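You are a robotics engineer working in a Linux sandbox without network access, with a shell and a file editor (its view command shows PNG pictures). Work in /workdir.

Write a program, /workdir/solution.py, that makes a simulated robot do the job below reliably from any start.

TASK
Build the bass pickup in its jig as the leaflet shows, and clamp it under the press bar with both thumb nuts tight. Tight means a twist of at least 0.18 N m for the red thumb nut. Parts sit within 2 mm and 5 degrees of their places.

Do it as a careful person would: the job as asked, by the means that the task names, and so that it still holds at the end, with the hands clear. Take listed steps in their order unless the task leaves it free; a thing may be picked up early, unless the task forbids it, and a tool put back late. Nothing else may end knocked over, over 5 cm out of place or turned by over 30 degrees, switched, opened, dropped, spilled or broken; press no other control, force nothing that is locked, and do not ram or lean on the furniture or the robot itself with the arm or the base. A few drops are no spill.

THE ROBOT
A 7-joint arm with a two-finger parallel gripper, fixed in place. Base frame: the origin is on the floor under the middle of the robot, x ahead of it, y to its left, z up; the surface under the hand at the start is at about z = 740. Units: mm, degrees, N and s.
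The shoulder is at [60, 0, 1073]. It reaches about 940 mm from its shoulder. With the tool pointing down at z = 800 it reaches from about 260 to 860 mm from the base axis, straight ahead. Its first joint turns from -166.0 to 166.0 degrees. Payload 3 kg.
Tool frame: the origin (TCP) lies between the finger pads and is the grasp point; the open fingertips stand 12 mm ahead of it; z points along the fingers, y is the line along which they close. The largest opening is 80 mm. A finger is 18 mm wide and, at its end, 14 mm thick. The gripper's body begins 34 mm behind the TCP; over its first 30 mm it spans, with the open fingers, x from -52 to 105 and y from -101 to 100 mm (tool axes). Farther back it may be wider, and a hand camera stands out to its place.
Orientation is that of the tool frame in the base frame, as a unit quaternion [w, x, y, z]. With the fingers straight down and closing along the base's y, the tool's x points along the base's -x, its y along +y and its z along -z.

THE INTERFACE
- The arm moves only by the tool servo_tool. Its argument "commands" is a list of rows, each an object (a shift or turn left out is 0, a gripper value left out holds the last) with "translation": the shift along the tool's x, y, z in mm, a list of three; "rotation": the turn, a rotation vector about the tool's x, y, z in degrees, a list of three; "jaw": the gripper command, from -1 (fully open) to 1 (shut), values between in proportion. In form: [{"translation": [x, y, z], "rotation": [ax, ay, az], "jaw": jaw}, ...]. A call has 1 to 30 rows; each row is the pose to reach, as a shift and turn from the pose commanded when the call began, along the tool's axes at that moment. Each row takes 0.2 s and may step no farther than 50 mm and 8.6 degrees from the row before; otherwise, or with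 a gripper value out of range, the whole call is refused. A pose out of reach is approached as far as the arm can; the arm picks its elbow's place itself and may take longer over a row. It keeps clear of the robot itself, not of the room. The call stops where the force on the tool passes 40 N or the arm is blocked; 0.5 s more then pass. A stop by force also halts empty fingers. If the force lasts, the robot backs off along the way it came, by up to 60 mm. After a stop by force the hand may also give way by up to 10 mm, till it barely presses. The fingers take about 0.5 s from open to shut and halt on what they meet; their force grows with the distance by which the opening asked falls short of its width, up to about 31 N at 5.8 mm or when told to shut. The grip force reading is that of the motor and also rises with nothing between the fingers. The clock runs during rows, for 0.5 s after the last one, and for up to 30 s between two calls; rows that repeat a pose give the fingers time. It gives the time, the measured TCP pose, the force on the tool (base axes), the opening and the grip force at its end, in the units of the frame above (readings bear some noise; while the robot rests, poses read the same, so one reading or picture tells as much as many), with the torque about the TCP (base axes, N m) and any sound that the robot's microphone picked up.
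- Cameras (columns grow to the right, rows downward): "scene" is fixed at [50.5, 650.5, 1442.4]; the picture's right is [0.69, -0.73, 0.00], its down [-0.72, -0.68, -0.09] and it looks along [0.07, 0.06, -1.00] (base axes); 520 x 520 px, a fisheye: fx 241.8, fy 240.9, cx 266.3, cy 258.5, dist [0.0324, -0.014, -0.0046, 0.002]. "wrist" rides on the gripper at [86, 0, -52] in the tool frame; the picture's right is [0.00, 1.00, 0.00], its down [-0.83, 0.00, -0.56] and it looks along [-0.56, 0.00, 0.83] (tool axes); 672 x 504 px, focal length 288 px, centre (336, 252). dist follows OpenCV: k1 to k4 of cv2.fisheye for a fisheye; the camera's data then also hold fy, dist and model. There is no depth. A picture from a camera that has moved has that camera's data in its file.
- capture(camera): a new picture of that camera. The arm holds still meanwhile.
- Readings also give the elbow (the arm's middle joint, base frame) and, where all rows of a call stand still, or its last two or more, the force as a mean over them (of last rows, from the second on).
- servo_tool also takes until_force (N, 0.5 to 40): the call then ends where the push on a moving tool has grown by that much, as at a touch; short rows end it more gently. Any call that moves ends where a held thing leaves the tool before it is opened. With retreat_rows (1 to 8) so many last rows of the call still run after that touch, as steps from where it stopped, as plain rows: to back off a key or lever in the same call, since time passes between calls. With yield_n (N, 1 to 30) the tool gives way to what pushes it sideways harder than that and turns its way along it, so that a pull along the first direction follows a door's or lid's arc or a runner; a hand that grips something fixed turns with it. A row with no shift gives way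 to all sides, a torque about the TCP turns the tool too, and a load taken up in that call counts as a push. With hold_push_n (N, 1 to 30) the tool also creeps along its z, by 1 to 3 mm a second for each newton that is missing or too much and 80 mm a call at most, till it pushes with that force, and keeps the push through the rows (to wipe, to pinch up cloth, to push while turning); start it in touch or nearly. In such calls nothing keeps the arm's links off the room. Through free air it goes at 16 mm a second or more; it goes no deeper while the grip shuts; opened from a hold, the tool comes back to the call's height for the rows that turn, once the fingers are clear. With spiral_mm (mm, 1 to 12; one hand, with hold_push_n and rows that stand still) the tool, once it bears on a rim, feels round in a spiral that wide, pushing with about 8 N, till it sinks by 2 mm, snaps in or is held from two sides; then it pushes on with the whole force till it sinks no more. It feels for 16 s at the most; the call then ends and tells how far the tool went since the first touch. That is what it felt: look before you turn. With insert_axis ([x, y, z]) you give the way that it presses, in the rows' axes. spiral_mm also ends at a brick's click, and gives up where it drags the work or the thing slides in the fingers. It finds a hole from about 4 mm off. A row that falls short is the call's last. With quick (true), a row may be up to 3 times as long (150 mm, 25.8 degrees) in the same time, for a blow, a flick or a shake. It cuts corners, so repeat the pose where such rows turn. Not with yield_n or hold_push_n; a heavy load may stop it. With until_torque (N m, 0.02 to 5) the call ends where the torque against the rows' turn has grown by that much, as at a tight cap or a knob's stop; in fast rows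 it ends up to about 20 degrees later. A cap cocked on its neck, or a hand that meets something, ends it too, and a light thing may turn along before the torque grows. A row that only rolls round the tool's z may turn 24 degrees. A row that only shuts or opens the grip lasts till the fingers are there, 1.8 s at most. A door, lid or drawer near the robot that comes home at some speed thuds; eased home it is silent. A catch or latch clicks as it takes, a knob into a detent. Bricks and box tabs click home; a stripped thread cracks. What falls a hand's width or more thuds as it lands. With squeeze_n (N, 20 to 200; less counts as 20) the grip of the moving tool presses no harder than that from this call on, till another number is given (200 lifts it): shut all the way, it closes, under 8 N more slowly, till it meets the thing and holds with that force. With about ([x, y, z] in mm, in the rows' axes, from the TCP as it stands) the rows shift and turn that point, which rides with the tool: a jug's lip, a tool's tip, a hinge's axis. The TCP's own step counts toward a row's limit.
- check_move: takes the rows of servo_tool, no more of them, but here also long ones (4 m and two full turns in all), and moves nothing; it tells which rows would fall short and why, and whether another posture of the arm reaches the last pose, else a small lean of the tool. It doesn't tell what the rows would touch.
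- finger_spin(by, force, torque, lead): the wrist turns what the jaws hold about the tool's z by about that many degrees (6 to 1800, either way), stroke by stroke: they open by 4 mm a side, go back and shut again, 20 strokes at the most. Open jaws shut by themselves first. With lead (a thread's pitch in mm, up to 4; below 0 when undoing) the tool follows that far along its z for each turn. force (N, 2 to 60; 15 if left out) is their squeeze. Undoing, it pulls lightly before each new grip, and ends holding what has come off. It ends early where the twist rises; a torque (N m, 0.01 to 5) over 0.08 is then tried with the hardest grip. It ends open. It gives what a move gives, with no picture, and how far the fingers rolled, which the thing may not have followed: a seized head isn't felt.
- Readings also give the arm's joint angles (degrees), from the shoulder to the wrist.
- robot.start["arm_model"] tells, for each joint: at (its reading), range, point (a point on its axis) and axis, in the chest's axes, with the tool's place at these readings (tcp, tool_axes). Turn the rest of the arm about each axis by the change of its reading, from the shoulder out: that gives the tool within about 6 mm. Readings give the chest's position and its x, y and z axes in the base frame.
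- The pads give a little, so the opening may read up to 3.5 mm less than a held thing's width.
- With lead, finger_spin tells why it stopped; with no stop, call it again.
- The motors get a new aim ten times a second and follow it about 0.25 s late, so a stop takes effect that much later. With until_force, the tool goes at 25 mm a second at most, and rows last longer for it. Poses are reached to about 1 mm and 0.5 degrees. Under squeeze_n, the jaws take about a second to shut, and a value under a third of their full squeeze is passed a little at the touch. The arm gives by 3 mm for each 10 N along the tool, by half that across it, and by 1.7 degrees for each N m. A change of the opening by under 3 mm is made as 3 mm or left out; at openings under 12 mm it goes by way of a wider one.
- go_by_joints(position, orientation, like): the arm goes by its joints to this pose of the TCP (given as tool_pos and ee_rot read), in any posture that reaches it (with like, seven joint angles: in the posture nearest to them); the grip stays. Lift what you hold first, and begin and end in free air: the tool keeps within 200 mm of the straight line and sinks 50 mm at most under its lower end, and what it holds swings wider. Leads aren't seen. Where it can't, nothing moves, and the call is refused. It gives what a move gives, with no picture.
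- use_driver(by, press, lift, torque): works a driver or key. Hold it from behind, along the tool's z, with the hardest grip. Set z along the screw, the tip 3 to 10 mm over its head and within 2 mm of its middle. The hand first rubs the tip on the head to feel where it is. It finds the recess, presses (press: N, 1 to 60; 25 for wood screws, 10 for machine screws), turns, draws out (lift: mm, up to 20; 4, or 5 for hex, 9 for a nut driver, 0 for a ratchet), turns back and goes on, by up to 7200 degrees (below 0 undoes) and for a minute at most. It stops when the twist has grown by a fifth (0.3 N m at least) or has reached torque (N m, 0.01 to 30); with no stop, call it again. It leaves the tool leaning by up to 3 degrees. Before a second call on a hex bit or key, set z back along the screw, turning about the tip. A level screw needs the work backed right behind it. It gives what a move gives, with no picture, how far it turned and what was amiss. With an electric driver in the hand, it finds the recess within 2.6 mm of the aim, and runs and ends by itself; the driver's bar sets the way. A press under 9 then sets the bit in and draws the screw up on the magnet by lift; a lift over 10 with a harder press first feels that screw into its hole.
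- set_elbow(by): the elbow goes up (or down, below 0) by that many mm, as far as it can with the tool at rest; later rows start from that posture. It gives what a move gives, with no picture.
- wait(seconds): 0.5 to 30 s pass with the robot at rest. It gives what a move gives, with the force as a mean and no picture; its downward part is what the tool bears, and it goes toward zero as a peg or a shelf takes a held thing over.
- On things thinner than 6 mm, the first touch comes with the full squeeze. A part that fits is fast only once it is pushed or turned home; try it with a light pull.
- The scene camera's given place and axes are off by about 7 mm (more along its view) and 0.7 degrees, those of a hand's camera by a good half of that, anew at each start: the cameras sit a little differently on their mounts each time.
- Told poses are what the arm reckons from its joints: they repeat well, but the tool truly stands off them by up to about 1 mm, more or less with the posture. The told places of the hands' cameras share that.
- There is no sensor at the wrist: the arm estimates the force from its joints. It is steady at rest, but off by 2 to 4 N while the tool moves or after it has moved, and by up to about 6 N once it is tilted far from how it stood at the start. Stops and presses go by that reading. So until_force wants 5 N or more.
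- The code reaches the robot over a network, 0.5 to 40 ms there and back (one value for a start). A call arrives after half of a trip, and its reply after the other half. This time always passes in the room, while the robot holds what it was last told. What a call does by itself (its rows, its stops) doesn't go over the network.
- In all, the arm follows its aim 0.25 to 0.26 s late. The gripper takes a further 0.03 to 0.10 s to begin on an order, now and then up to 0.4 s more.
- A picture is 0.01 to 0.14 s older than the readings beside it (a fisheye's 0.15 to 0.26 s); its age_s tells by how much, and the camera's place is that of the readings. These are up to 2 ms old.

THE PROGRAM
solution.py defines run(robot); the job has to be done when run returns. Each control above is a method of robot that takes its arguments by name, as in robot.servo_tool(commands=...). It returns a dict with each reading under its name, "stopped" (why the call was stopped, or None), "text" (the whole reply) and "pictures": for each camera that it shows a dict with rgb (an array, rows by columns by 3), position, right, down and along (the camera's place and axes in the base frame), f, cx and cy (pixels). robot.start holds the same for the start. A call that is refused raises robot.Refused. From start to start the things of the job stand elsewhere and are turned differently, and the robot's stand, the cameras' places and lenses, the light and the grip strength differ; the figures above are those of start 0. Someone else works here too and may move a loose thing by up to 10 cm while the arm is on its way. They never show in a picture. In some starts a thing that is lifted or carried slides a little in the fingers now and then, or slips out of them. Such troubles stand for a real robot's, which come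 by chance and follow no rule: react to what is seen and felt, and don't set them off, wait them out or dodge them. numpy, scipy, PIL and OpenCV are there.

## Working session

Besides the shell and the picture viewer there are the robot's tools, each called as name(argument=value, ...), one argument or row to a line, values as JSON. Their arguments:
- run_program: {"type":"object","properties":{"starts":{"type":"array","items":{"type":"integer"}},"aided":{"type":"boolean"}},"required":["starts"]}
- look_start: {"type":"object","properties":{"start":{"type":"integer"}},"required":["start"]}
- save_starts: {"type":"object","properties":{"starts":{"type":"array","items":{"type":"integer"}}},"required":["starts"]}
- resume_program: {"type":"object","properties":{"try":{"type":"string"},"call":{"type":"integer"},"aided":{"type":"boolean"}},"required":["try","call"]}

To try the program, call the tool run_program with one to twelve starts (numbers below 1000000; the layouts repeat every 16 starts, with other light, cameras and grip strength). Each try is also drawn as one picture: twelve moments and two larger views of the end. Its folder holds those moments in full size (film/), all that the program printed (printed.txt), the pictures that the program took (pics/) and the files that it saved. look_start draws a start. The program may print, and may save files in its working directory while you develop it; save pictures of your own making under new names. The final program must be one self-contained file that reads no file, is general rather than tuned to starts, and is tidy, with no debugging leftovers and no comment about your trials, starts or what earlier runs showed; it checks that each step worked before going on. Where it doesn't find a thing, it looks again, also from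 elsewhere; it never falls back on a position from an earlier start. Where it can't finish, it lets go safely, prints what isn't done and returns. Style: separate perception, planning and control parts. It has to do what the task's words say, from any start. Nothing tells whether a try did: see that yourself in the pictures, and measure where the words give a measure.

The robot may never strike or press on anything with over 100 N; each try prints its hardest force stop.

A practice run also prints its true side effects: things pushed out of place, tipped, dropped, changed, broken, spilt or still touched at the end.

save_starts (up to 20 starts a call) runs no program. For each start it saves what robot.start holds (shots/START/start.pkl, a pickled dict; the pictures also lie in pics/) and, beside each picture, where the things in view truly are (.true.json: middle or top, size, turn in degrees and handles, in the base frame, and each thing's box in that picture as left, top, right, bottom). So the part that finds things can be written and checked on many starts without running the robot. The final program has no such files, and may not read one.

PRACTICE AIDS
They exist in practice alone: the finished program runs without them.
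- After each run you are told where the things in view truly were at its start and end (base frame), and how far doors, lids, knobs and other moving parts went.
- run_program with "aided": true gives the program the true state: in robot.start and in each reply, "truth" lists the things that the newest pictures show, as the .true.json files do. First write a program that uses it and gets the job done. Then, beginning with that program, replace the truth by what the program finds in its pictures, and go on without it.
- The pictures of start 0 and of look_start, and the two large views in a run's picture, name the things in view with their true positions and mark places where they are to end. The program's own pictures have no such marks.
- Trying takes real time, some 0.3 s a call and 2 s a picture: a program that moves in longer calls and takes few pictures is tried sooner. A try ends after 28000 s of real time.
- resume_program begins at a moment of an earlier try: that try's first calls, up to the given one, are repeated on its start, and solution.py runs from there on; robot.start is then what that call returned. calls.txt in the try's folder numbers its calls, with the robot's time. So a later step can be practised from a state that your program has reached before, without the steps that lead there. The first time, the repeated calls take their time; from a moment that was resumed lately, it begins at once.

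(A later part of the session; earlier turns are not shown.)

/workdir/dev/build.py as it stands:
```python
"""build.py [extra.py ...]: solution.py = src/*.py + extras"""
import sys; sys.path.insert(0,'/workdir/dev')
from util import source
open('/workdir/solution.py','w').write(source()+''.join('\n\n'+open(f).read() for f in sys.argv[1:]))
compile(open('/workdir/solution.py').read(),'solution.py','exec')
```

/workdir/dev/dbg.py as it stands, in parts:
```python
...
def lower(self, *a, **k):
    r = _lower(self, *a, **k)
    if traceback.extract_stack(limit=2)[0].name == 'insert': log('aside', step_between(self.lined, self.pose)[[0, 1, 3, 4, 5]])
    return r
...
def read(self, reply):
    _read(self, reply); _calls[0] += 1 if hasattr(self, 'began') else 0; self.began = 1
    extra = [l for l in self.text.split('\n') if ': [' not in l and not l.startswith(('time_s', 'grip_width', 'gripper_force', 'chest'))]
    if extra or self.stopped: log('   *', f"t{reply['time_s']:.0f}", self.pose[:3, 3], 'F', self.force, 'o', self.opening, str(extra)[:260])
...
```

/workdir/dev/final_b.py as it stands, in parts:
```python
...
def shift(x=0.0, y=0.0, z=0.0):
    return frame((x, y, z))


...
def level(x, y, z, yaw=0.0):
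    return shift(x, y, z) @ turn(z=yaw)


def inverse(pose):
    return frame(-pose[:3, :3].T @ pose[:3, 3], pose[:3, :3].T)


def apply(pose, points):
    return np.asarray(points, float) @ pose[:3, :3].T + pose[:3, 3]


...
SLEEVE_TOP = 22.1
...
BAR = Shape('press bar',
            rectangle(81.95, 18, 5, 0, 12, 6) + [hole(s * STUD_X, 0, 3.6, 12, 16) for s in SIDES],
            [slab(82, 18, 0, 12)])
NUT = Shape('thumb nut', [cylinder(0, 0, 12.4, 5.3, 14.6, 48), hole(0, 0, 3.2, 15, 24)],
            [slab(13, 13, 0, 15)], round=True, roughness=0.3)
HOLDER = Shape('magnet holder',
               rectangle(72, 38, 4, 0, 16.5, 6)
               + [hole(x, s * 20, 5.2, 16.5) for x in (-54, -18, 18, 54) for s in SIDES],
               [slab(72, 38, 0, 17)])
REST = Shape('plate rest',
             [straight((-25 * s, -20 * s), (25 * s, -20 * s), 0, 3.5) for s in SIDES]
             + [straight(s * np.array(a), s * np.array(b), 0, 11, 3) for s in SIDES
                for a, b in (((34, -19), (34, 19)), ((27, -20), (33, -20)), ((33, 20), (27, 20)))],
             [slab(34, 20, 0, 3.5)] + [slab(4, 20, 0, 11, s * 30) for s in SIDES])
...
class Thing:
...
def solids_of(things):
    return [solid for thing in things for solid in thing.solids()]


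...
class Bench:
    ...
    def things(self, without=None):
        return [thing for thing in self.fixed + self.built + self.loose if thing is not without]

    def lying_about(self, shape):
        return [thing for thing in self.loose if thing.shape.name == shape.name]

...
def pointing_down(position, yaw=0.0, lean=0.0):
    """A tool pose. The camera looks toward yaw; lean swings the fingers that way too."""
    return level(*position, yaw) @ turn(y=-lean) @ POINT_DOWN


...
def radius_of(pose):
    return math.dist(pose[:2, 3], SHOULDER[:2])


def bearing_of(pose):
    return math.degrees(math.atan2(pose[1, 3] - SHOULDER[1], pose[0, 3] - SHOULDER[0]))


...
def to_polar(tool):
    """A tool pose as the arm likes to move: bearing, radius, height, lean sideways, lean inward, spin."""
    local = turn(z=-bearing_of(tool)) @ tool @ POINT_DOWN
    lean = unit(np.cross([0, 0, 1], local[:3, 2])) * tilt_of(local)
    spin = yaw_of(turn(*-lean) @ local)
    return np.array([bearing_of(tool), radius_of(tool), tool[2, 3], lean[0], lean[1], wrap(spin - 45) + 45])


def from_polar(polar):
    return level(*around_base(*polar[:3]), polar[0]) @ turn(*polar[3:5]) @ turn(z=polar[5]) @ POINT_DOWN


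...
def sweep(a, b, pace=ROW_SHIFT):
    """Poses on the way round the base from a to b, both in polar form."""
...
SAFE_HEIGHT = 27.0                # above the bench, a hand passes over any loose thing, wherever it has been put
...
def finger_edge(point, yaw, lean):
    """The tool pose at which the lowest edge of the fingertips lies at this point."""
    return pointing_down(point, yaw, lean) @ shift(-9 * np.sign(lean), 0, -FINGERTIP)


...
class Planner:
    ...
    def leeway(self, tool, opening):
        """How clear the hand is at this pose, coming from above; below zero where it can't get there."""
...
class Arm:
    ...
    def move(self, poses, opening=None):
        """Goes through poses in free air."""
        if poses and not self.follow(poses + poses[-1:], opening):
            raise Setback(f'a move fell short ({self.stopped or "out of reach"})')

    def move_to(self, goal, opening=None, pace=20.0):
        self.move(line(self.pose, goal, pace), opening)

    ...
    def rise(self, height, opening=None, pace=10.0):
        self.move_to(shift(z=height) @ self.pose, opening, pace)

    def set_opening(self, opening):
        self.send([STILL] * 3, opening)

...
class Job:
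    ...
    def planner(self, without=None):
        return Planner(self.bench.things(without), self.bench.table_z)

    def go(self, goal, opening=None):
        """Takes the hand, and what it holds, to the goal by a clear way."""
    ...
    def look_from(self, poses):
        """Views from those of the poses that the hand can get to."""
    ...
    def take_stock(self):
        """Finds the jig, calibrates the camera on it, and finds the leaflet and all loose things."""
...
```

```bash
cd /workdir; sed -n 26,400p src/40_plan.py; sed -n 250,300p src/00_head.py
```

```text
def grip(shape, height, offset=0.0, lean=0.0, roll=0.0, spare=14.0):
    """A grasp across a part, at offset along it, whose fingers end at this height over its foot."""
    opening = 2 * shape.half[1] + spare
    tool = shift(offset) @ turn(x=roll) @ pointing_down((0, 0, 0), 0, lean) @ shift(z=6 - FINGERTIP)
    return Grasp(shift(z=height - lowest_point(hand_solids(tool, opening)[:2])) @ tool, opening)


@functools.cache
def fitting_grips(shape):
    """(drawback, grasp) pairs that are upright and near the middle, as fitting the part needs them."""
    return [(abs(x) + (14 - spare) / 2, grip(shape, GRIP_HEIGHT[shape], x, spare=spare))
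            for x in (0, -3, 3) for spare in (14, 7)]


@functools.cache
def moving_grips(shape, propped):
    """(drawback, grasp) pairs that are good enough to carry the part elsewhere."""
    if shape is PLATE:
        heights, leans, rolls = (-1.5 if propped else GRIP_HEIGHT[PLATE],), (0,), (0,)
    elif shape.round:
        heights, leans, rolls = (2.5, 7.0, shape.height - 5), LEANS, (0, -24, 24) if shape is MAGNET else (0,)
    else:
        most = math.degrees((shape.height - 6) / (2 * shape.half[1] + 22))
        heights, leans, rolls = (1.5, 5.0), LEANS, (0, -most / 2, most / 2, -most, most)
    offsets = (0, -4, 4) if shape.round else np.linspace(-1, 1, 7) * min(shape.half[0] - 12, 50)
    choices = [((abs(x) + abs(roll) * 2.7) / (1 if shape.round else 8) + abs(lean) / 4 + (14 - spare) / 2 + height / 8,
                grip(shape, height, x, lean, roll, spare))
               for height, x, lean, roll, spare in itertools.product(heights, offsets, leans, rolls, (14, 7))]
    return [(drawback, grasp) for drawback, grasp in choices
            if apply(grasp.tool, (0, 0, 6))[2] < max(shape.height + 1.5, 8)
            and Room(hand_solids(grasp.tool, 2 * shape.half[1])[:2]).lowest.max() < max(shape.height - 4, 1)]


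@functools.cache
def righting_grips():
    """(drawback, grasp) pairs for a fallen magnet, with the hand leaning along it far enough to stand it up."""
    return [((14 - spare) / 2 + 2 * height,
             Grasp(inverse(ON_ITS_SIDE) @ finger_edge((4.5, 0, height), 0, -49), 2 * MAGNET.half[1] + spare))
            for spare in (14, 7) for height in (0.8, 2.4)]


@functools.cache
def fallen_grips(angles):
    """(drawback, grasp) pairs that carry a fallen magnet: by its sides at angle 0, else by its rims or ends."""
    grips, offsets = [], np.arange(-9, 10, 1.5)
    for angle, lean, height, x, spare in itertools.product(angles, LEANS[:7], (0.8, 2.4), offsets, (14, 7)):
        along, across = np.abs(heading(angle)[:2])
        tool = inverse(ON_ITS_SIDE) @ turn(z=angle) @ finger_edge((x - 9 * np.sign(lean), 0, height), 0, lean)
        aside, _, depth = apply(inverse(tool), (0, 0, MAGNET.height / 2))
        on_the_pads = depth < FINGERTIP - 1.7 and abs(aside) < (9.1 if max(along, across) > 0.96 else 6.5)
        if on_the_pads and (angle == 0 or spare == 7):
            drawback = abs(x) + abs(lean) / 4 + 2 * height + (14 - spare) / 2
            grips.append((drawback, Grasp(tool, 19 * across + 9.5 * along + spare)))
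    return grips


def upright_grips(thing, table_z):
    """(drawback, grasp) pairs for a propped-up part with the hand upright and the raised edge still on the pad."""
    shape, flat = thing.shape, level(*thing.pose[:2, 3], table_z, yaw_of(thing.pose))
    grips = [(2 + abs(x) / 8 + (14 - spare) / 2, grip(shape, 0.6, x, spare=spare))
             for x in np.linspace(-1, 1, 9) * max(0, shape.half[0] - 12) for spare in (14, 7)]
    return [(drawback, Grasp(inverse(thing.pose) @ flat @ grasp.tool, grasp.opening)) for drawback, grasp in grips
            if all(apply(thing.pose, (grasp.tool[0, 3], side * shape.half[1], 0))[2] < table_z + 17 for side in SIDES)]


def alike(thing, tool):
    """The tool poses, in the part's frame, that grip it in the same way as this one."""
    if thing.fallen:
        return [tool, END_FOR_END @ tool]
    if thing.shape.round:
        return [turn(z=yaw) @ tool for yaw in range(0, 360, 15)]
    return [tool, tool @ turn(z=180)]


def as_gripped(thing, tool):
    """The part in the tool frame, once the pads have centred it and turned it square to them."""
    hold = inverse(tool) @ thing.pose
    if thing.fallen:
        hold = shift(y=-apply(hold, (0, 0, MAGNET.height / 2))[1]) @ hold
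        return Thing(MAGNET, hold if hold[1, 1] > 0 else hold @ END_FOR_END)
    up = unit(hold[:3, 2] * [1, 0, 1]) if thing.shape is MAGNET else hold[:3, 2]
    along = unit(np.cross([0, 1, 0], up))
    height = np.clip(apply(inverse(hold), (0, 0, 6))[2], 0, thing.shape.height)
    between_pads = apply(hold, (0, 0, height)) * [1, 0, 1]
    return Thing(thing.shape, frame(between_pads - height * up, np.c_[along, np.cross(up, along), up]))


def held_crosswise(held):
    return held.shape is MAGNET and abs(held.pose[1, 2]) > 0.15


def release_poses(held):
    """How a held part is let go over a level spot, and how it then comes to rest.

    A part that is a little aslant settles by itself. A magnet that the hand can't lean far enough for is laid down.
    """
    beyond = math.degrees(math.atan2(held.pose[2, 0], -held.pose[2, 2])) % 360 - MOST_LEAN
    aslant = shift()
    if held.shape is MAGNET and 15 < beyond < 120 or held_crosswise(held):
        return ON_ITS_SIDE, ON_ITS_SIDE
    if held.shape is MAGNET and 0 < beyond <= 15:
        aslant = turn(y=beyond)
    if held.shape is PLATE:
        aslant = turn(x=-math.degrees(math.asin(held.pose[1, 2])))
    return shift(z=-lowest_point(Thing(held.shape, aslant).solids())) @ aslant, shift()


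def fit_for_fitting(held):
    """Whether a part is held upright, near its middle and high enough to be set into its seat."""
    tool = inverse(held.pose)
    tips = apply(tool, (0, 0, FINGERTIP))
    return (tilt_of(tool @ POINT_DOWN) < 4 and abs(tips[0]) < 5.5
            and GRIP_HEIGHT[held.shape] - (1.2 if held.shape is PLATE else 2.5) < tips[2] < held.shape.height)


class Planner:
    """Plans moves among the things that stay where they are."""

    def __init__(self, things, table_z):
        self.things, self.table_z = things, table_z
        self.room = Room(solids_of(things))

    def leeway(self, tool, opening):
        """How clear the hand is at this pose, coming from above; below zero where it can't get there."""
        hand = Room(hand_solids(tool, opening))
        if hand.lowest[:2].min() < self.table_z or hand.lowest[2:].min() < self.table_z + 4:
            return -1.0
        gap = hand.clearance(self.room, ROOMY)
        column = (shift(z=height) @ tool for height in np.linspace(0, SAFE_HEIGHT + 3, 4))
        if gap > 0 and -105 < to_polar(tool)[5] < 195 and all(arm_joints(pose) is not None for pose in column):
            return gap
        return -1.0

    def best_grasp(self, thing, choices, least=LEAST_GAP):
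        """Of these (drawback, grasp) pairs, each turned every way that the part allows, the roomiest, or None."""
        best, best_merit = None, -math.inf
        for drawback, grasp in sorted(choices, key=lambda choice: choice[0]):
            if best_merit >= ROOMY - drawback - 1:
                break
            for tool in alike(thing, grasp.tool):
                leeway = self.leeway(thing.pose @ tool, grasp.opening)
                merit = leeway - drawback - abs(to_polar(thing.pose @ tool)[5] - 70) / 150
                if leeway >= least and merit > best_merit:
                    best, best_merit = Grasp(tool, grasp.opening), merit
        return best

    def fitting_grasp(self, thing, least=LEAST_GAP):
        """A grasp with which the part can be fitted or, if it is a fallen magnet, stood up. Or None."""
        if thing.fallen:
            return self.best_grasp(thing, righting_grips(), least)
        return self.best_grasp(thing, fitting_grips(thing.shape), least) if tilt_of(thing.pose) < 3 else None

    def moving_grasp(self, thing, least=LEAST_GAP):
        """A grasp with which the part can be carried elsewhere, or None."""
        if thing.fallen:
            return (self.best_grasp(thing, fallen_grips((0,)), least)
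                    or self.best_grasp(thing, fallen_grips(range(15, 170, 5)), least))
        if tilt_of(thing.pose) > 3:
            return self.best_grasp(thing, moving_grips(thing.shape, True) + upright_grips(thing, self.table_z), least)
        return self.best_grasp(thing, moving_grips(thing.shape, False), least)

    def lowest_hold(self, held, seat):
        """How high over its seat the held part is when the fingers can go no lower."""
        if held.shape is PLATE:
            return 0.0
        opening, tool = 2 * held.shape.half[1] + 6, seat @ inverse(held.pose)
        return next((height for height in np.arange(0, 30, 0.25)
                     if Room(hand_solids(shift(z=height) @ tool, opening)).clearance(self.room) > 0.5), math.inf)

    def height_of(self, tool, solids):
        """How high over the bench the solids, which are given in the tool frame, are at this pose."""
        return lowest_point(riding_with(tool, solids)) - self.table_z

    def passes(self, poses, solids, least):
        """Whether at all the poses the solids are higher than any loose thing, and keep this gap to all things."""
        return all(self.height_of(tool, solids) > SAFE_HEIGHT - 4
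                   and Room(riding_with(tool, solids)).clearance(self.room) > least for tool in poses)

    def route(self, start, goal, solids, pace=ROW_SHIFT):
        """Poses from start to goal: up, round the base and down, if possible with the arm at ease. Or None."""
        def raised(tool):
            polar = to_polar(tool)
            polar[2] += max(0, height - self.height_of(tool, solids))
            return [polar, np.r_[polar[0] + aside * (polar[1] > radius), min(polar[1], radius), polar[2:]]]

        found = None
        gaps, radii = ((5, 0), (1.2, -8), (1.2, 8)), (math.inf, 760, 700, 600, 500)
        heights, upright_stops = (CARRY_HEIGHT, 45, 75, 130), ((), (2,), (3,), (2, 3))
        for (least, aside), radius, height, upright in itertools.product(gaps, radii, heights, upright_stops):
            stops = [to_polar(start), *raised(start), *raised(goal)[::-1], to_polar(goal)]
            for k in upright:
                stops[k] = stops[k] * [1, 1, 1, 0, 0, 1]
            legs = [sweep(a, b, 12) for a, b in itertools.pairwise(stops)]
            at_ease = [arm_joints(tool, 0.5) is not None for tool in itertools.chain([start], *legs)]
            easy = at_ease == sorted(at_ease)
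            if (easy or found is None) and at_ease[-1] and self.passes(itertools.chain(*legs[1:-1]), solids, least):
                found = [tool for a, b in itertools.pairwise(stops) for tool in sweep(a, b, pace)]
                if easy:
                    break
        return found

    def low_route(self, start, goal, solids):
        """A route that keeps low until something is in the way, so that a part that slips has not far to fall."""
        way, low = self.route(start, goal, solids, CARRY_PACE), [start]
        for tool in way or ():
            tool = shift(z=CARRY_HEIGHT - self.height_of(tool, solids)) @ tool
            if arm_joints(tool, 0.5) is None or not self.passes(line(low[-1], tool, 12), solids, 7):
                break
            if np.abs(step_between(low[-1], tool)).max() > 1.5:
                low += line(low[-1], tool)
        rest = len(low) > 2 and self.route(low[-2], goal, solids, CARRY_PACE)
        return low[1:-1] + rest if rest else way

    def free_place(self, held, tool, opening, outline, avoiding=()):
        """A near spot within the outline at which the held part can be set down and taken again, or None."""
        released, resting = release_poses(held)
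        grid = [level(x, y, self.table_z) for x in range(0, 900, 20) for y in range(-600, 900, 20)
                if cv2.pointPolygonTest(outline, (x, y), True) > 0.5 * held.shape.half[0]]
        for middle in sorted(grid, key=lambda middle: distance(middle, tool)):
            if (not 400 < radius_of(middle) < 770 or Room([(middle, slab(30, 30, 0, 19))]).clearance(self.room) < 0
                    or any(distance(middle, thing.pose) < NEAR + 30 for thing in avoiding)):
                continue
            spots = [middle @ turn(z=yaw) for yaw in range(0, 360, 30)]
            spots.sort(key=lambda spot: np.linalg.norm(step_between(tool @ held.pose, spot @ released)[3:]))
            for spot in spots:
                hand, placed = spot @ released @ inverse(held.pose), Thing(held.shape, spot @ resting)
                rolled = [Thing(held.shape, spot @ turn(z=angle) @ resting) for angle in (-15, 15) if placed.fallen]
                lift = shift(z=max(0, self.table_z + 0.3 - lowest_point(hand_solids(hand, opening)[:2])))
                if (self.leeway(lift @ hand, opening) > 6 and Room(placed.solids()).clearance(self.room) > 15
                        and all(self.fitting_grasp(thing, 8) for thing in [placed] + rolled)):
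                    return lift @ spot
        return None

    def slides(self, thing):
        """The ways along which a flat part can slide over the bench, as lists of shifts, the shortest first."""
        def gap(things, move):
            flat = Thing(thing.shape, level(*thing.pose[:2, 3] + move, self.table_z, yaw_of(thing.pose)))
            return Room(flat.solids()[:1]).clearance(things)

        room = Room(solids_of(other for other in self.things if gap(Room(other.solids()), 0) > -1))
        least = min(5.0, gap(room, 0) - 0.5)
        steps = [step for step in itertools.product((-8, 0, 8), repeat=2) if any(step)]
        queue, reached = [(0.0, [(0, 0)], None)], set()
        while queue:
            cost, way, last = heapq.heappop(queue)
            if way[-1] not in reached and cost < 350:
                reached.add(way[-1])
                beside = gap(room, way[-1])
                if beside > least:
                    if gap(self.room, way[-1]) > 8:
                        yield np.array(way, float)
                    for step in steps:
                        more = math.hypot(*step) + max(0, 12 - beside) + 6 * (step != last)
                        heapq.heappush(queue, (cost + more, way + [(way[-1][0] + step[0], way[-1][1] + step[1])], step))

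    def drag(self, thing):
        """Poses for the shut fingertips that slide a flat part to where it can be taken, or None."""
        ways = [way for way in self.slides(thing) if len(way) > 1]
        aims = (self.fitting_grasp, 5, 775), (self.moving_grasp, 5, 850), (self.moving_grasp, 3, 850)
        for grasp_at, least, farthest in aims:
            tried = []
            for way in ways:
                there = Thing(thing.shape, level(*thing.pose[:2, 3] + way[-1], self.table_z, yaw_of(thing.pose)))
                if radius_of(there.pose) < farthest and all(math.dist(way[-1], end) > len(tried) / 2 for end in tried):
                    tried.append(way[-1])
                    poses = grasp_at(there, least) and self.pressing(thing, way)
                    if poses:
                        return poses
        return None

    def topple(self, thing):
        """Poses for the shut fingertips that draw the top of a coil on its edge aside until it falls flat, or None."""
        half, height = thing.shape.half[1], thing.shape.height
        for side, yaw in itertools.product(SIDES, (90, -90)):
            flat = Thing(COIL, thing.pose @ shift(y=side * (half + height / 2)))
            poses = [finger_edge(apply(thing.pose, (0, side * (half + 5 + y), height)), yaw_of(thing.pose) + yaw, 0)
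                     for y in (0, 22)]
            if (Room(flat.solids()).clearance(self.room) > 5
                    and all(self.leeway(shift(z=2 - height) @ tool, 0) > 2 for tool in poses)):
                return poses
        return None

    def pressing(self, thing, way):
        """Poses for the shut fingertips on a part's top as it slides that way, with the least lean, or None."""
        offsets = (0,) if thing.shape.round else np.array([0, -0.3, 0.3, -0.55, 0.55]) * thing.shape.half[0]
        for lean, x, yaw in itertools.product(LEANS, offsets, (0, 180, 45, -45, 135, 90)):
            points = apply(thing.pose, (x, 0, thing.shape.height)) + np.pad(way, ((0, 0), (0, 1)))
            poses = [finger_edge(point, bearing_of(thing.pose) + yaw, lean) for point in points]
            if all(self.leeway(shift(z=-1) @ tool, 0) > 2 for tool in poses):
                return poses
        return None


@dataclass
class Move:
    """What to do with a loose part: take it with a grasp, or drag it through some poses."""
    thing: Thing
    grasp: Grasp = None
    poses: list = None


def move_for(bench, things):
    """The easiest move that gets one of these things, or that gets it to where it can be taken. Or None."""
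    planners = [(thing, Planner(bench.things(thing), bench.table_z)) for thing in things]
    for thing, planner in planners:
        poses = thing.shape is COIL_ON_EDGE and not bench.on_top_of_something(thing) and planner.topple(thing)
        if poses:
            return Move(thing, poses=poses)
    for choose, (thing, planner) in itertools.product((Planner.fitting_grasp, Planner.moving_grasp), planners):
        grasp = choose(planner, thing)
        if grasp:
            return Move(thing, grasp=grasp)
    for thing, planner in planners:
        can_slide = thing.shape not in (MAGNET, COIL_ON_EDGE) and not bench.on_top_of_something(thing)
        poses = can_slide and planner.drag(thing)
        if poses:
            return Move(thing, poses=poses)
    return None


def next_move(bench, shape):
    """The next move toward getting a part of this shape, if need be by clearing its neighbours away. Or None."""
    wanted = sorted(bench.lying_about(shape), key=lambda thing: distance(thing.pose, bench.jig.pose))
    others = sorted((other for other in bench.loose if other.shape in PARTS and other not in wanted),
                    key=lambda other: distance(other.pose, wanted[0].pose))
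    strays = [thing for thing in bench.loose if bench.on_top_of_something(thing)]
    groups = [strays, wanted] + [[other] for other in others if distance(other.pose, wanted[0].pose) < NEAR]
    return next(filter(None, (move_for(bench, things) for things in groups)), None)
@dataclass(eq=False)
class Thing:
    shape: Shape
    pose: np.ndarray

    def solids(self):
        return [(self.pose, a_box) for a_box in self.shape.boxes]

    @property
    def fallen(self):
        return tilt_of(self.pose) > 80


def solids_of(things):
    return [solid for thing in things for solid in thing.solids()]


@functools.lru_cache
def finger_boxes(opening):
    """The two fingers in the tool frame, in steps from their tips to the hand."""
    steps = [(9.0, 0, 14.3, -5, 12), (10, 6, 18, -13, -5), (10, 8, 23, -23, -13), (11, 8, 27, -46, -23)]
    return [box((-x, x), (side * (opening / 2 + y0), side * (opening / 2 + y1)), (z0, z1))
            for x, y0, y1, z0, z1 in steps for side in SIDES]


FINGERTIP = 12.0
HAND_BOXES = [box((-33, 33), (-102, 102), (-100, -34)), box((-52, 0), (-60, 60), (-100, -48)),
              box((30, 96), (-26, 26), (-100, -46)), box((30, 108), (-26, 26), (-100, -60)),
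              box((-55, 55), (-55, 55), (-260, -100))]


class Room:
    """A set of solid boxes, to be kept clear of."""

    def __init__(self, solids):
        poses = np.array([pose for pose, _ in solids])
        boxes = np.array([a_box for _, a_box in solids])
        self.axes = poses[:, :3, :3].transpose(0, 2, 1)
        self.middles = poses[:, :3, 3] + np.einsum('nij,nj->ni', poses[:, :3, :3], boxes.mean(1))
        self.halves = (boxes[:, 1] - boxes[:, 0]) / 2
        self.lowest = self.middles[:, 2] - (np.abs(self.axes[..., 2]) * self.halves).sum(1)

    def clearance(self, other, enough=30.0):
        """The least gap between the two sets, by separating axes; below zero where they overlap."""
        apart = other.middles[None] - self.middles[:, None]
        sizes = np.linalg.norm(self.halves, axis=1)[:, None] + np.linalg.norm(other.halves, axis=1)
        i, j = np.nonzero(np.linalg.norm(apart, axis=2) < sizes + enough)
        if not len(i):
            return enough
        a, b = self.axes[i], other.axes[j]
        crossed = np.cross(a[:, :, None], b[:, None]).reshape(-1, 9, 3)
```

```bash
cd /workdir; sed -n 46,152p src/60_job.py; sed -n 112,149p src/00_head.py; grep -n "^def \|^class " src/10_fit.py src/20_find.py src/30_reach.py; cat dev/drop.py | head -30
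```

```text
    # ---- Moving about ----

    def planner(self, without=None):
        return Planner(self.bench.things(without), self.bench.table_z)

    def go(self, goal, opening=None):
        """Takes the hand, and what it holds, to the goal by a clear way."""
        start, hand = self.arm.pose, swept_hand(max(opening or 0, self.arm.opening))
        if self.held:
            poses = self.planner().low_route(start, goal, hand + self.held.solids())
        else:
            poses = self.planner().route(start, goal, hand)
        if poses is None:
            raise Setback('there is no clear way for the hand')
        self.arm.move(poses, opening)

    def straighten_arm(self):
        """Raises the elbow. Where the shoulder has swung round instead, it is turned back high over the bench."""
        arm = self.arm
        arm.raise_elbow()
        if abs(arm.joints[2]) > 70:
            here = to_polar(arm.pose)
            clear, high = np.r_[here[:2], max(here[2], 880), here[3:]], np.r_[here[0], 580, 1020, 0, 0, here[5]]
            arm.follow(sweep(here, clear) + sweep(clear, high))
            if arm.pose[2, 3] > 960:
                arm.unwind(from_polar([here[0], 600, 1020, 0, 0, 0]))

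    def look_from_above(self, polar):
        """A view from high over the bench, where nothing is in the way."""
        self.straighten_arm()
        self.arm.move(sweep(to_polar(self.arm.pose), np.array(polar, float)), 80)
        return self.arm.look()

    def look_from(self, poses):
        """Views from those of the poses that the hand can get to."""
        views, planner = [], self.planner()
        for pose in poses:
            if planner.leeway(pose, 80) >= ROOMY and planner.route(self.arm.pose, pose, swept_hand(80)) is not None:
                self.go(pose, 80)
                views.append(self.arm.look())
        return views

    # ---- Finding things ----

    def find_jig(self):
        for radius, bearing in itertools.product((620, 450), (20, 45, 70, 95, -5, -30, -55, -80)):
            fit = fit_jig(self.look_from_above((bearing, radius, 980, 0, 0, 0)))
            if fit:
                return fit.pose
        raise Stuck('the jig is not to be found')

    def survey(self, bearing):
        return [self.look_from_above(np.add(polar, (bearing, 0, 0, 0, 0, 0))) for polar in SURVEY]

    def take_stock(self):
        """Finds the jig, calibrates the camera on it, and finds the leaflet and all loose things."""
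        jig, views = self.find_jig(), []
        for aside in (0, 10, -8):
            views += self.survey(bearing_of(jig) + aside)
            far = best_views(views, JIG, jig, 8)
            rough = calibrate(self.arm.camera, far, jig)
            leaflet = rough is not None and find_leaflet(views, rough, rough[2, 3] - JIG_HEIGHT)
            if leaflet:
                break
        else:
            raise Stuck('the jig and its leaflet are not clearly seen')
        self.bench = Bench(rough, leaflet)
        close = self.look_from([looking_at(rough[:3, 3], bearing_of(rough) + yaw, lean, away)
                                for yaw, lean, away in CLOSE_VIEWS])
        jig = calibrate(self.arm.camera, far + close, rough)
        self.bench = Bench(rough if jig is None else jig, leaflet)
        self.bench.update(views, BENCH_AREA)
        self.outline = self.bench.outline()

    def look_around(self, place):
        """Brings what is known of the things round this place up to date. Gives the views and the area they cover."""
        poses, radius, z = [], min(radius_of(place), 760), self.bench.table_z + 190
        for spin in (-70, 0, 90, 175):
            spots = [from_polar([bearing_of(place), radius - inward, z, 0, 0, spin]) for inward in (0, 50, 100)]
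            poses += [pose for pose in spots if self.planner().leeway(pose, 80) >= ROOMY][:1]
        views, area = self.look_from(poses), square(place[:3, 3], 150)
        self.bench.update(views, area)
        return views, area

    def search_bench(self, shape):
        """Looks for a part all over the bench, and on top of the jig and the holders."""
        bench = self.bench
        for aside in (-10, 8):
            self.go(from_polar([bearing_of(self.arm.pose), 500, 1000, 0, 0, 0]), 80)
            bench.update(self.survey(bearing_of(bench.jig.pose) + aside), BENCH_AREA)
            for support in [bench.jig] + bench.lying_about(HOLDER) + bench.lying_about(REST):
                if not bench.lying_about(shape):
                    bench.add_strays(*self.look_around(support.pose))
            if bench.lying_about(shape):
                return
        raise Stuck(f'no {shape.name} is to be found')

    def sight(self, thing):
        """Checks in a new picture that the thing is where it was, and sharpens its pose and those of its neighbours."""
        views = [self.arm.look()]
        if not self.bench.refit(thing, views):
            self.bench.loose.remove(thing)
            raise Setback(f'the {thing.shape.name} is no longer where it was')
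        for other in self.bench.loose:
            if other is not thing and distance(other.pose, thing.pose) < 60 + other.shape.half[0] + thing.shape.half[0]:
                self.bench.refit(other, views, 1.0)

    """Sample points of an upright wall. Its upper and lower borders show as edges in a picture."""
    xy: np.ndarray
    outward: np.ndarray
    z0: float
    z1: float
    contrast: tuple = UNKNOWN     # how the colour inside differs from that outside
    crease: bool = True           # whether the border between two visible faces shows
    capped: bool = False          # whether another wall stands for its upper border
    circle: tuple = None          # (x, y, radius) of a round wall


def straight(a, b, z0, z1, pitch=4.0, **options):
    """A flat wall from a to b whose outside lies on the right."""
    a, b = np.array(a, float), np.array(b, float)
    count = max(2, round(np.linalg.norm(b - a) / pitch))
    along = unit(b - a)
    xy = a + (b - a) * (np.arange(count)[:, None] + 0.5) / count
    return Wall(xy, np.tile([along[1], -along[0]], (count, 1)), z0, z1, **options)


def rectangle(half_x, half_y, trim, z0, z1, pitch=4.0, **options):
    x, y = half_x - trim, half_y - trim
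    sides = [((-x, -half_y), (x, -half_y)), ((half_x, -y), (half_x, y)),
             ((x, half_y), (-x, half_y)), ((-half_x, y), (-half_x, -y))]
    return [straight(a, b, z0, z1, min(pitch, math.dist(a, b) / 6), **options) for a, b in sides]


def cylinder(x, y, radius, z0, z1, count=24, **options):
    outward = np.array([heading(360 * k / count)[:2] for k in range(count)]).reshape(-1, 2)
    return Wall([x, y] + radius * outward, outward, z0, z1, circle=(x, y, radius), **options)


def hole(x, y, radius, z, count=12):
    rim = cylinder(x, y, radius, z, z, count)
    return Wall(rim.xy, -rim.outward, z, z, BRIGHTER)


@dataclass(eq=False)
src/10_fit.py:12:class Camera:
src/10_fit.py:19:class View:
src/10_fit.py:65:def visible_edges(shape, eye, focal):
src/10_fit.py:101:class Edges:
src/10_fit.py:136:def saturated(strength):
src/10_fit.py:141:def nearest_peaks(strength, expected, width):
src/10_fit.py:153:def search_step(edges, spread):
src/10_fit.py:173:class Fit:
src/10_fit.py:180:def fit_pose(shape, guess, views, spread, solids=(), search=True):
src/20_find.py:8:def edge_map(views, area, z, contrast):
src/20_find.py:40:def top_pattern(walls, yaw, half):
src/20_find.py:55:def likely_poses(shape, views, area, foot_z, count, contrast=BRIGHTER, yaws=(0, 180)):
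src/20_find.py:72:def best_views(views, shape, pose, count, solids=()):
src/20_find.py:79:def square(point, half):
src/20_find.py:83:def fit_jig(view, near=None):
src/20_find.py:96:def calibrate(camera, views, jig):
src/20_find.py:131:def find_leaflet(views, jig, table_z):
src/20_find.py:150:def colours(shape, pose, view, solids=()):
src/30_reach.py:14:def pointing_down(position, yaw=0.0, lean=0.0):
src/30_reach.py:19:def looking_at(point, yaw, lean, away):
src/30_reach.py:25:def radius_of(pose):
src/30_reach.py:29:def bearing_of(pose):
src/30_reach.py:33:def around_base(bearing, radius, z):
src/30_reach.py:37:def link_angle(link, other, span):
src/30_reach.py:42:def arm_joints(tool, slack=2.0):
src/30_reach.py:62:def to_polar(tool):
src/30_reach.py:70:def from_polar(polar):
src/30_reach.py:74:def line(a, b, pace=ROW_SHIFT):
src/30_reach.py:81:def sweep(a, b, pace=ROW_SHIFT):
# practice only: lets go of parts on the way, to exercise the recovery
_R = [None]; _dropped = set(); _insert = Job.insert
def insert(self, step):
    r = _R[0] = _R[0] or np.random.default_rng(int(self.arm.look().image.sum()) % 100000)
    k = [i for i, s in enumerate(STEPS) if s is step][0]
    if k not in _dropped:
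        _dropped.add(k)
        if r.random() < 0.45:
            arm = self.arm; goal = self.seat_of(step) @ shift(z=step.entry + 8.5) @ inverse(self.held.pose)
            poses = self.planner().low_route(arm.pose, goal, swept_hand(arm.opening) + self.held.solids())
            marks = [t for t in self.bench.things() if t.shape in (JIG, HOLDER, REST)]
            near = [i for i, p in enumerate(poses[:-2]) if min(math.dist(p[:2, 3], t.pose[:2, 3]) for t in marks) < 90]
            i = r.choice(near) if near and r.random() < 0.7 else r.integers(max(1, len(poses) - 2))
            log('DROP', step.shape.name, poses[i][:3, 3], 'jig frame', apply(inverse(self.bench.jig.pose), poses[i][:3, 3]))
            rows = [{'translation': s[:3].tolist(), 'rotation': s[3:].tolist()} for s in (step_between(arm.pose, p) for p in poses[:i + 2])][:30]
            for row in rows[max(0, len(rows) - 3):]: row['jaw'] = float(1 - (arm.opening + 8) / 40)
            arm.read(arm.robot.servo_tool(commands=rows)); arm.set_opening(0)
            raise Setback('practice drop of the ' + step.shape.name)
    return _insert(self, step)
Job.insert = insert
_forced = [0]; _move_for = move_for
def move_for(bench, things):
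    mv = _move_for(bench, things)
    if mv and mv.thing.fallen and _forced[0] < 2 and _R[0].random() < 0.5:
        angle = int(_R[0].choice([20, 30, 45, 60, 75, 90, 90, 120, 150])); _forced[0] += 1
        grips = fallen_grips((angle,)); grips = [(_R[0].uniform(0, 12), g) for _, g in grips]
        g = Planner(bench.things(mv.thing), bench.table_z).best_grasp(mv.thing, grips)
        if g: log('FORCED', angle, apply(inverse(g.tool), (0, 0, 9.5)), 'lean', round(tilt_of(mv.thing.pose @ g.tool @ POINT_DOWN))); return Move(mv.thing, grasp=g)
    return mv
```

```bash
cd /workdir; sed -n 19,225p src/10_fit.py; sed -n 55,78p src/20_find.py; sed -n 150,175p src/20_find.py; sed -n 14,18p src/30_reach.py; grep -n "BRIGHTER\b.*=\|REDDER.*=" src/00_head.py | head -3; sed -n 104,110p src/00_head.py
```

```text
class View:
    """A wrist picture with the state of the hand that took it."""

    def __init__(self, picture, tool, opening, camera):
        self.image = np.asarray(picture['rgb'], np.float32)
        self.focal = picture['f']
        self.centre = np.array([picture['cx'], picture['cy']]) - 0.5
        self.tool, self.opening, self.camera = tool, opening, camera

    @property
    def eye(self):
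        return self.tool @ self.camera.mount

    def project(self, points):
        local = apply(inverse(self.eye), points)
        return local[..., :2] / np.maximum(local[..., 2:], 1e-3) * self.focal + self.centre

    def on_plane(self, pixels, z):
        """Where the rays through these pixels reach the height z."""
        pixels = np.asarray(pixels, float)
        rays = np.concatenate([(pixels - self.centre) / self.focal, np.ones_like(pixels[..., :1])], -1)
        rays = rays @ self.eye[:3, :3].T
        return self.eye[:3, 3] + rays * (z - self.eye[2, 3]) / np.minimum(rays[..., 2:], -1e-3)

    def sample(self, pixels, image=None, smooth=cv2.INTER_LINEAR):
        grid = np.asarray(pixels, np.float32)
        image = self.image if image is None else image
        if grid.ndim == 2:
            return self.sample(grid[None], image, smooth)[0]
        return cv2.remap(image, grid[..., 0], grid[..., 1], smooth, borderMode=cv2.BORDER_REPLICATE)

    def shows(self, points, solids=(), margin=0.6):
        """Which points lie inside the picture, hidden neither by the hand nor by the given solids."""
        pixels = self.project(points)
        seen = np.all((pixels > 4) & (pixels < np.array(self.image.shape[1::-1]) - 5), axis=-1)
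        hand = [(self.tool, part) for part in finger_boxes(self.opening) + HAND_BOXES[:1]]
        for pose, (low, high) in hand + list(solids):
            to_box = inverse(pose)
            start = apply(to_box, self.eye[:3, 3])
            rays = apply(to_box, points) - start + 1e-9
            a, b = (low - margin - start) / rays, (high + margin - start) / rays
            enter, leave = np.minimum(a, b).max(-1), np.maximum(a, b).min(-1)
            seen &= (enter > leave) | (enter > 1) | (leave < 0)
        return seen


def visible_edges(shape, eye, focal):
    """Edge points of a shape seen from eye (in the shape's frame): places, directions, outward sides, contrasts."""
    found = []

    def add(xy, z, along, outward, contrast):
        count = len(xy)
        found.append(np.c_[xy, np.broadcast_to(z, count), np.broadcast_to(along, (count, 3)),
                           np.broadcast_to(outward, (count, 2)), np.zeros(count), np.tile(contrast, (count, 1))])

    for wall in shape.walls:
        if len(wall.xy):
            along = np.c_[-wall.outward[:, 1], wall.outward[:, 0], np.zeros(len(wall.xy))]
            ahead = ((eye[:2] - wall.xy) * wall.outward).sum(1)
            facing = ahead > 0
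            wide = ahead * (wall.z1 - wall.z0) * focal / (eye @ eye) > 2.5
            for z, face_seen in ((wall.z1, eye[2] > wall.z1), (wall.z0, eye[2] < wall.z0))[wall.capped:]:
                if wall.z0 == wall.z1:
                    add(wall.xy, z, along, wall.outward, wall.contrast)
                    break
                outline = facing != face_seen
                add(wall.xy[outline], z, along[outline], wall.outward[outline], wall.contrast)
                if face_seen and wall.crease:
                    add(wall.xy[wide], z, along[wide], wall.outward[wide], UNKNOWN)
        if wall.circle:
            middle, radius = np.array(wall.circle[:2]), wall.circle[2]
            away = np.linalg.norm(eye[:2] - middle)
            count = min(10, int((wall.z1 - wall.z0) * away * focal / (eye @ eye) / 2))
            if away > radius and count:
                heights = wall.z0 + (wall.z1 - wall.z0) * (np.arange(count) + 0.5) / count
                bearing = math.degrees(math.atan2(*(eye[:2] - middle)[::-1]))
                for side in SIDES:
                    outward = heading(bearing + side * math.degrees(math.acos(radius / away)))[:2]
                    add(np.tile(middle + radius * outward, (count, 1)), heights, (0, 0, 1), outward, wall.contrast)
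    return np.hsplit(np.vstack(found), 4)


class Edges:
    """The edge points of a thing in one view, and how strong an edge the picture has near each of them."""

    def __init__(self, view, shape, pose, solids):
        self.view = view
        points, along, outward, contrast = visible_edges(shape, apply(inverse(pose), view.eye[:3, 3]), view.focal)
        seen = view.shows(apply(pose, points), solids)
        self.share = seen.mean()
        self.points, self.contrast = points[seen], contrast[seen]
        self.pixels = self.at(pose)
        self.along = unit(self.at(pose, 0.1 * along[seen]) - self.pixels)
        across = self.along[:, ::-1] * [1, -1]
        facing_out = ((self.at(pose, 0.1 * outward[seen]) - self.pixels) * across).sum(1) > 0
        self.across = np.where(facing_out[:, None], across, -across)
        self.slope = np.stack([self.offsets(nudged(pose, 0.01 * axis)) / 0.01 for axis in np.eye(6)], 1)
        self.scale = view.focal / distance(view.eye, pose)

    def at(self, pose, beside=0.0):
        return self.view.project(apply(pose, self.points + beside))

    def offsets(self, pose):
        """How far each point moves across its edge, in pixels, when the thing is at that pose."""
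        return ((self.at(pose) - self.pixels) * self.across).sum(1)

    def strengths(self, reach):
        """The edge strength for each point at offsets from -reach to reach samples."""
        steps = np.arange(-reach - 4, reach + 5) * PROFILE_STEP
        line = self.pixels[:, None] + steps[:, None] * self.across[:, None]
        profile = sum(self.view.sample(line + side * self.along[:, None], smooth=cv2.INTER_CUBIC)
                      for side in (-1, 0, 1))
        fall = -ndimage.gaussian_filter1d(profile / 3, 1.3, axis=1, order=1)[:, 4:-4] / PROFILE_STEP
        signed = np.maximum((fall * self.contrast[:, None]).sum(2), 0)
        return np.where(self.contrast.any(1)[:, None], signed, np.linalg.norm(fall, axis=2) / math.sqrt(3))


def saturated(strength):
    """Edge strength mapped to 0..1, so that a faint clear edge counts nearly as much as a glaring one."""
    return strength ** 2 / (strength ** 2 + 4.0 ** 2)


def nearest_peaks(strength, expected, width):
    """For each profile, the offset (pixels) and strength of its most likely edge near the expected offset."""
    offsets = (np.arange(strength.shape[1]) - strength.shape[1] // 2) * PROFILE_STEP
    left, middle, right = strength[:, :-2], strength[:, 1:-1], strength[:, 2:]
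    peaks = np.where((middle >= left) & (middle > right), middle, 0)
    best = np.argmax(np.sqrt(peaks) * np.exp(-0.5 * ((offsets[1:-1] - expected[:, None]) / width) ** 2), axis=1)
    rows = np.arange(len(best))
    a, b, c = left[rows, best], middle[rows, best], right[rows, best]
    fraction = np.clip(0.5 * (a - c) / np.minimum(a - 2 * b + c, -1e-6), -0.5, 0.5)
    return offsets[best + 1] + fraction * PROFILE_STEP, peaks[rows, best]


def search_step(edges, spread):
    """The step, within about three spreads, that lays the most points on edges: an annealed random search."""
    slope = np.vstack([e.slope for e in edges]) * spread / PROFILE_STEP
    typical = np.linalg.norm(slope, axis=1)
    reach = int(min(3 * typical.max(), 160)) + 6
    strength = saturated(np.vstack([e.strengths(reach) for e in edges]))
    strength -= 0.5 * ndimage.uniform_filter1d(strength, 15, axis=1)
    rows = np.arange(len(slope))
    random = np.random.default_rng(0)
    best = np.zeros((1, 6))
    for size in (1.2, 0.4, 0.15, 0.06):
        tries = np.vstack([best, best[random.integers(len(best), size=1500)] + size * random.normal(size=(1500, 6))])
        blurred = ndimage.gaussian_filter1d(strength, 0.5 + 0.12 * size * np.median(typical), axis=1)
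        columns = np.clip(np.rint(tries @ slope.T).astype(int) + reach, 0, 2 * reach)
        score = blurred[rows, columns].mean(1) - 0.002 * (tries ** 2).sum(1)
        best = tries[np.argsort(-score)[:30]]
    return best[0] * spread


@dataclass
class Fit:
    pose: np.ndarray
    quality: float = 0.0          # the share of the visible edge points that lie on an edge of the picture
    share: float = 0.0            # the share of the edge points that are visible
    matches: list = field(default_factory=list)


def fit_pose(shape, guess, views, spread, solids=(), search=True):
    """Fits a shape to the edges in the views. spread tells how far the guess may be off along its six axes."""
    spread = np.maximum(np.array(spread, float), 1e-3)
    pose, fit = guess, Fit(guess)
    for width in ((None,) if search else ()) + (1.6, 1.1):
        edges = [e for e in (Edges(view, shape, pose, solids) for view in views) if len(e.points) >= 8]
        if not edges:
            return Fit(guess)
        if width is None:
            pose = nudged(pose, search_step(edges, spread))
            continue
        slope = np.vstack([e.slope for e in edges])
        strength = np.vstack([e.strengths(9) for e in edges])
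        rough = np.concatenate([np.full(len(e.points), shape.roughness * e.scale) for e in edges])
        drift, step = step_between(guess, pose), np.zeros(6)
        for _ in range(4):
            offset, peak = nearest_peaks(strength, slope @ step, width + rough[:, None])
            tolerance = 0.4 * width + rough
            weight = saturated(peak) / (1 + ((offset - slope @ step) / tolerance) ** 2) ** 2 / (0.8 + rough) ** 2
            step = np.linalg.solve(slope.T * weight @ slope + np.diag(spread ** -2),
                                   slope.T @ (weight * offset) - drift / spread ** 2)
        pose = nudged(pose, step)
        agree = saturated(peak) * (np.abs(offset - slope @ step) < 0.7 + 1.5 * rough)
        cuts = np.cumsum([len(e.points) for e in edges])[:-1]
        fit = Fit(pose, float(agree.mean()), max(e.share for e in edges),
                  list(zip(edges, np.split(offset, cuts), np.split(weight, cuts))))
    return fit
def likely_poses(shape, views, area, foot_z, count, contrast=BRIGHTER, yaws=(0, 180)):
    """The level poses in the area at which the shape's top matches the views best."""
    walls = [wall for wall in shape.walls if len(wall.xy) and not wall.capped]
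    radius = max(np.linalg.norm(wall.xy, axis=1).max() for wall in walls)
    half = int(radius / MAP_PITCH) + 2
    top_z = foot_z + np.average([wall.z1 for wall in walls], weights=[len(wall.xy) for wall in walls])
    edges, low = edge_map(views, area + np.array([[-1], [1]]) * half * MAP_PITCH, top_z, contrast)
    best, best_yaw = -1.0, 0.0
    for yaw in np.arange(*yaws, 360 if shape.round else math.degrees(4 / radius)):
        score = cv2.matchTemplate(edges, top_pattern(walls, yaw, half), cv2.TM_CCORR)
        best, best_yaw = np.maximum(best, score), np.where(score > best, yaw, best_yaw)
    rows, columns = np.nonzero((best == ndimage.maximum_filter(best, 7)) & (best > 0.08))
    order = np.argsort(-best[rows, columns])[:count]
    return [(float(best[r, c]), level(*(low + (np.array([c, r]) + half + 0.25) * MAP_PITCH), foot_z, best_yaw[r, c]))
            for r, c in zip(rows[order], columns[order])]


def best_views(views, shape, pose, count, solids=()):
    """The nearest views that show a good part of this thing's top."""
    spots = apply(pose, corners(slab(*0.7 * shape.half, shape.height, shape.height)))
    showing = [view for view in views if distance(view.eye, pose) < SIGHT and view.shows(spots, solids).mean() >= 0.5]
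    return sorted(showing, key=lambda view: distance(view.eye, pose))[:count]


def colours(shape, pose, view, solids=()):
    """Colours on a thing's top and on the table round it, or None where too little of them shows."""
    (half_x, half_y), rim = shape.half, shape.walls[0]
    grid = np.array(list(itertools.product(np.linspace(-0.8, 0.8, 15), np.linspace(-0.7, 0.7, 7)))) * [half_x, half_y]
    if shape.round:
        grid = grid[np.linalg.norm(grid, axis=1) < 0.75 * half_x]
    for wall in shape.walls[1:]:
        if wall.z0 == wall.z1 and any(wall.contrast):
            grid = grid[np.ptp(wall.xy[:, 0]) / 2 + 1.5 < np.linalg.norm(grid - wall.xy.mean(0), axis=1)]
    top = apply(pose, np.c_[grid, np.full(len(grid), rim.z1)])
    ring = np.array([heading(angle) for angle in range(0, 360, 8)])
    ring = apply(pose, ring / np.abs(ring).max(1, keepdims=True) * [half_x + 9, half_y + 9, 0])
    top, ring = top[view.shows(top, solids)], ring[view.shows(ring, list(solids) + Thing(shape, pose).solids(), 1.5)]
    if len(top) < 0.4 * len(grid) or len(ring) < 10:
        return None
    return view.sample(view.project(top)), view.sample(view.project(ring))
def pointing_down(position, yaw=0.0, lean=0.0):
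    """A tool pose. The camera looks toward yaw; lean swings the fingers that way too."""
    return level(*position, yaw) @ turn(y=-lean) @ POINT_DOWN


106:BRIGHTER, DARKER, UNKNOWN = (0.58, 0.58, 0.58), (-0.58, -0.58, -0.58), (0, 0, 0)
107:REDDER, BLUER = (0.8, 0, -0.6), (-1, 0, 0)


BRIGHTER, DARKER, UNKNOWN = (0.58, 0.58, 0.58), (-0.58, -0.58, -0.58), (0, 0, 0)
REDDER, BLUER = (0.8, 0, -0.6), (-1, 0, 0)


@dataclass
```

```bash
cd /workdir; for f in runs/*/log.txt; do awk -v f=$f '/insert\(|take\(|set_down\(/{last=$1 " " $2} /left the tool/ && /!!/{ if (last ~ /thumb/) print f, last}' $f; done | head; cat > dev/x12.py <<'EOF'
def run(robot):
    job = Job(robot); arm = job.arm; job.take_stock(); bench = job.bench; rng = np.random.default_rng(1)
    bench.loose = [t for t in bench.loose if t.shape in (HOLDER, REST)]
    bench.built.append(Thing(BAR, bench.jig.pose @ shift(z=SLEEVE_TOP)))
    place = np.array([520.0, 380.0]); notes = []
    pickle.dump(dict(table_z=bench.table_z, solids=solids_of(bench.things())), open('bench.pkl', 'wb'))
    def truth(near):
        job.go(pointing_down((*near, 830), 220), 80)
        ts = [t for t in robot.capture(camera='wrist')['truth'] if 'nut' in t['name']]
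        return min(ts, key=lambda t: math.dist(t['centre'][:2], near))
    def record(t, tag):
        first = _n[0]; c = np.array(t['centre'])
        job.look_from([from_polar([bearing_of(level(*c)), radius_of(level(*c)), 930, 0, 0, s]) for s in (-70, 0, 90, 175)])
        far = _n[0]
        poses = [finger_edge((*c[:2], bench.table_z + SAFE_HEIGHT + 3), rng.uniform(0, 360), lean) for lean in (0, 0, -49, -49, 0, -49)]
        job.look_from([p for p in poses if job.planner().leeway(p, 80) > 0][:3])
        notes.append(dict(tag=tag, truth=t, far=range(first, far), close=range(far, _n[0]))); pickle.dump(notes, open('notes.pkl', 'wb'))
    def tip(t, yaw, lean0, lean1, drop=0.0):
        c = np.array(t['centre']); tilt = t['tilt']
        height = 0.8 if tilt > 150 else (4.5 if tilt < 20 else 8.0)
        tool = finger_edge((*c[:2], bench.table_z + height), yaw, lean0)
        job.go(shift(z=27) @ tool, 40); arm.lower(27, 2.0); arm.set_opening(0); width = arm.opening
        pivot = apply(inverse(arm.pose), c); arm.rise(29)
        goal = pointing_down((0, 0, 0), yaw, lean1); goal = shift(*(np.r_[place, bench.table_z + 26] - apply(goal, pivot))) @ goal
        arm.move(sweep(to_polar(arm.pose), to_polar(shift(z=15) @ goal), 25))
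        if drop: arm.move_to(shift(z=drop - 16) @ goal)
        else: arm.move_to(goal); arm.lower(20)
        arm.set_opening(arm.opening + 8); arm.rise(30)
        u = truth(place); print('tip', tilt, lean0, lean1, drop, 'width %.1f' % width, '->', u['tilt'], u['centre'], u['yaw'], flush=True)
        return u
    t = truth(np.array([530.0, 400.0])); print(t); record(t, 'start')
    for k in range(7):
        t = tip(t, 220, -49, 31); record(t, 'tip')
    for k in range(8):
        if 20 < t['tilt'] < 150: t = tip(t, 220, -49, 31)
        if 20 < t['tilt'] < 150: break
        t = tip(t, 220, -45, rng.uniform(-30, 31), 35); record(t, 'drop')
        if math.dist(t['centre'][:2], place) > 70: break
EOF
python3 dev/build.py dev/dbg.py dev/x12.py
```

```text
runs/022_start102/log.txt insert(thumb nut)
runs/027_start128/log.txt insert(thumb nut)
runs/029_start134/log.txt insert(thumb nut)
runs/029_start134/log.txt insert(thumb nut)
```

resume_program(
  try="044_start174",
  call=369,
  aided=true,
)

```text
start 174: the program crashed; ended at 584 s after 44 calls; force stops 0; side effects: none; picture: runs/045_start174/film.png
truly, at the start (base frame, mm): brass baseplate middle [266.0, 463.0, 752.0], turned -117.0 degrees; wound coil middle [393.0, 680.0, 747.0], turned -38.0 degrees; wound coil middle [410.0, 447.0, 747.0], turned 27.0 degrees; rod magnet middle [724.0, 373.0, 749.0], turned -51.0 degrees; rod magnet middle [729.0, 266.0, 749.0], turned -24.0 degrees; rod magnet middle [759.0, 422.0, 749.0], turned 173.0 degrees; rod magnet middle [797.0, 313.0, 749.0], turned 131.0 degrees; pickup cover shell middle [277.0, 771.0, 748.0], turned 114.0 degrees; press bar middle [576.0, 271.0, 746.0], turned -27.0 degrees; red thumb nut middle [520.0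, 399.0, 747.0], turned -38.0 degrees; red thumb nut middle [856.0, 389.0, 747.0], turned -5.0 degrees
truly, at the end (base frame, mm): pickup cover shell middle [527.0, 527.0, 767.0], turned 135.0 degrees; press bar middle [527.0, 526.0, 784.0], turned -45.0 degrees; red thumb nut middle [525.0, 366.0, 747.0], turned 52.0 degrees; red thumb nut middle [856.0, 389.0, 747.0], turned -5.0 degrees
Traceback (most recent call last):
  File "solution.py", line 1975, in run
    job = Job(robot); arm = job.arm; job.take_stock(); bench = job.bench; rng = np.random.default_rng(1)
                                     ~~~~~~~~~~~~~~^^
  File "solution.py", line 1911, in g
    r = f(self, *a, **k)
  File "solution.py", line 1541, in take_stock
    jig, views = self.find_jig(), []
                 ~~~~~~~~~~~~~^^
  File "solution.py", line 1534, in find_jig
    raise Stuck('the jig is not to be found')
<run_path>.Stuck: the jig is not to be found
```

```bash
cd /workdir; python3 dev/build.py; cmp solution.py dev/final_a.py && echo restored
```

```text
restored
```

```bash
cd /workdir; python3 - <<'EOF'
s = open('dev/x12.py').read()
s = s.replace("""    bench.loose = [t for t in bench.loose if t.shape in (HOLDER, REST)]
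    bench.built.append(Thing(BAR, bench.jig.pose @ shift(z=SLEEVE_TOP)))
    place = np.array([520.0, 380.0]); notes = []
""", """    first_nut = min(bench.lying_about(NUT), key=lambda t: t.pose[1, 3]); bench.loose.remove(first_nut)
    place = np.array([490.0, -270.0]); notes = []
    YAW = next(y for y in (60, 45, 75, 90, 30, 120, 0, 150) if all(job.planner().leeway(finger_edge((*place, 742), y + d, l), 40) > 5 for l in (-49, 31) for d in (-10, 10)))
    print('yaw', YAW)
""").replace(", 220", ", YAW").replace("np.array([530.0, 400.0])", "first_nut.pose[:2, 3]")
open('dev/x12.py', 'w').write(s)
EOF
python3 dev/build.py dev/dbg.py dev/x12.py
```

```text
(no output)
```

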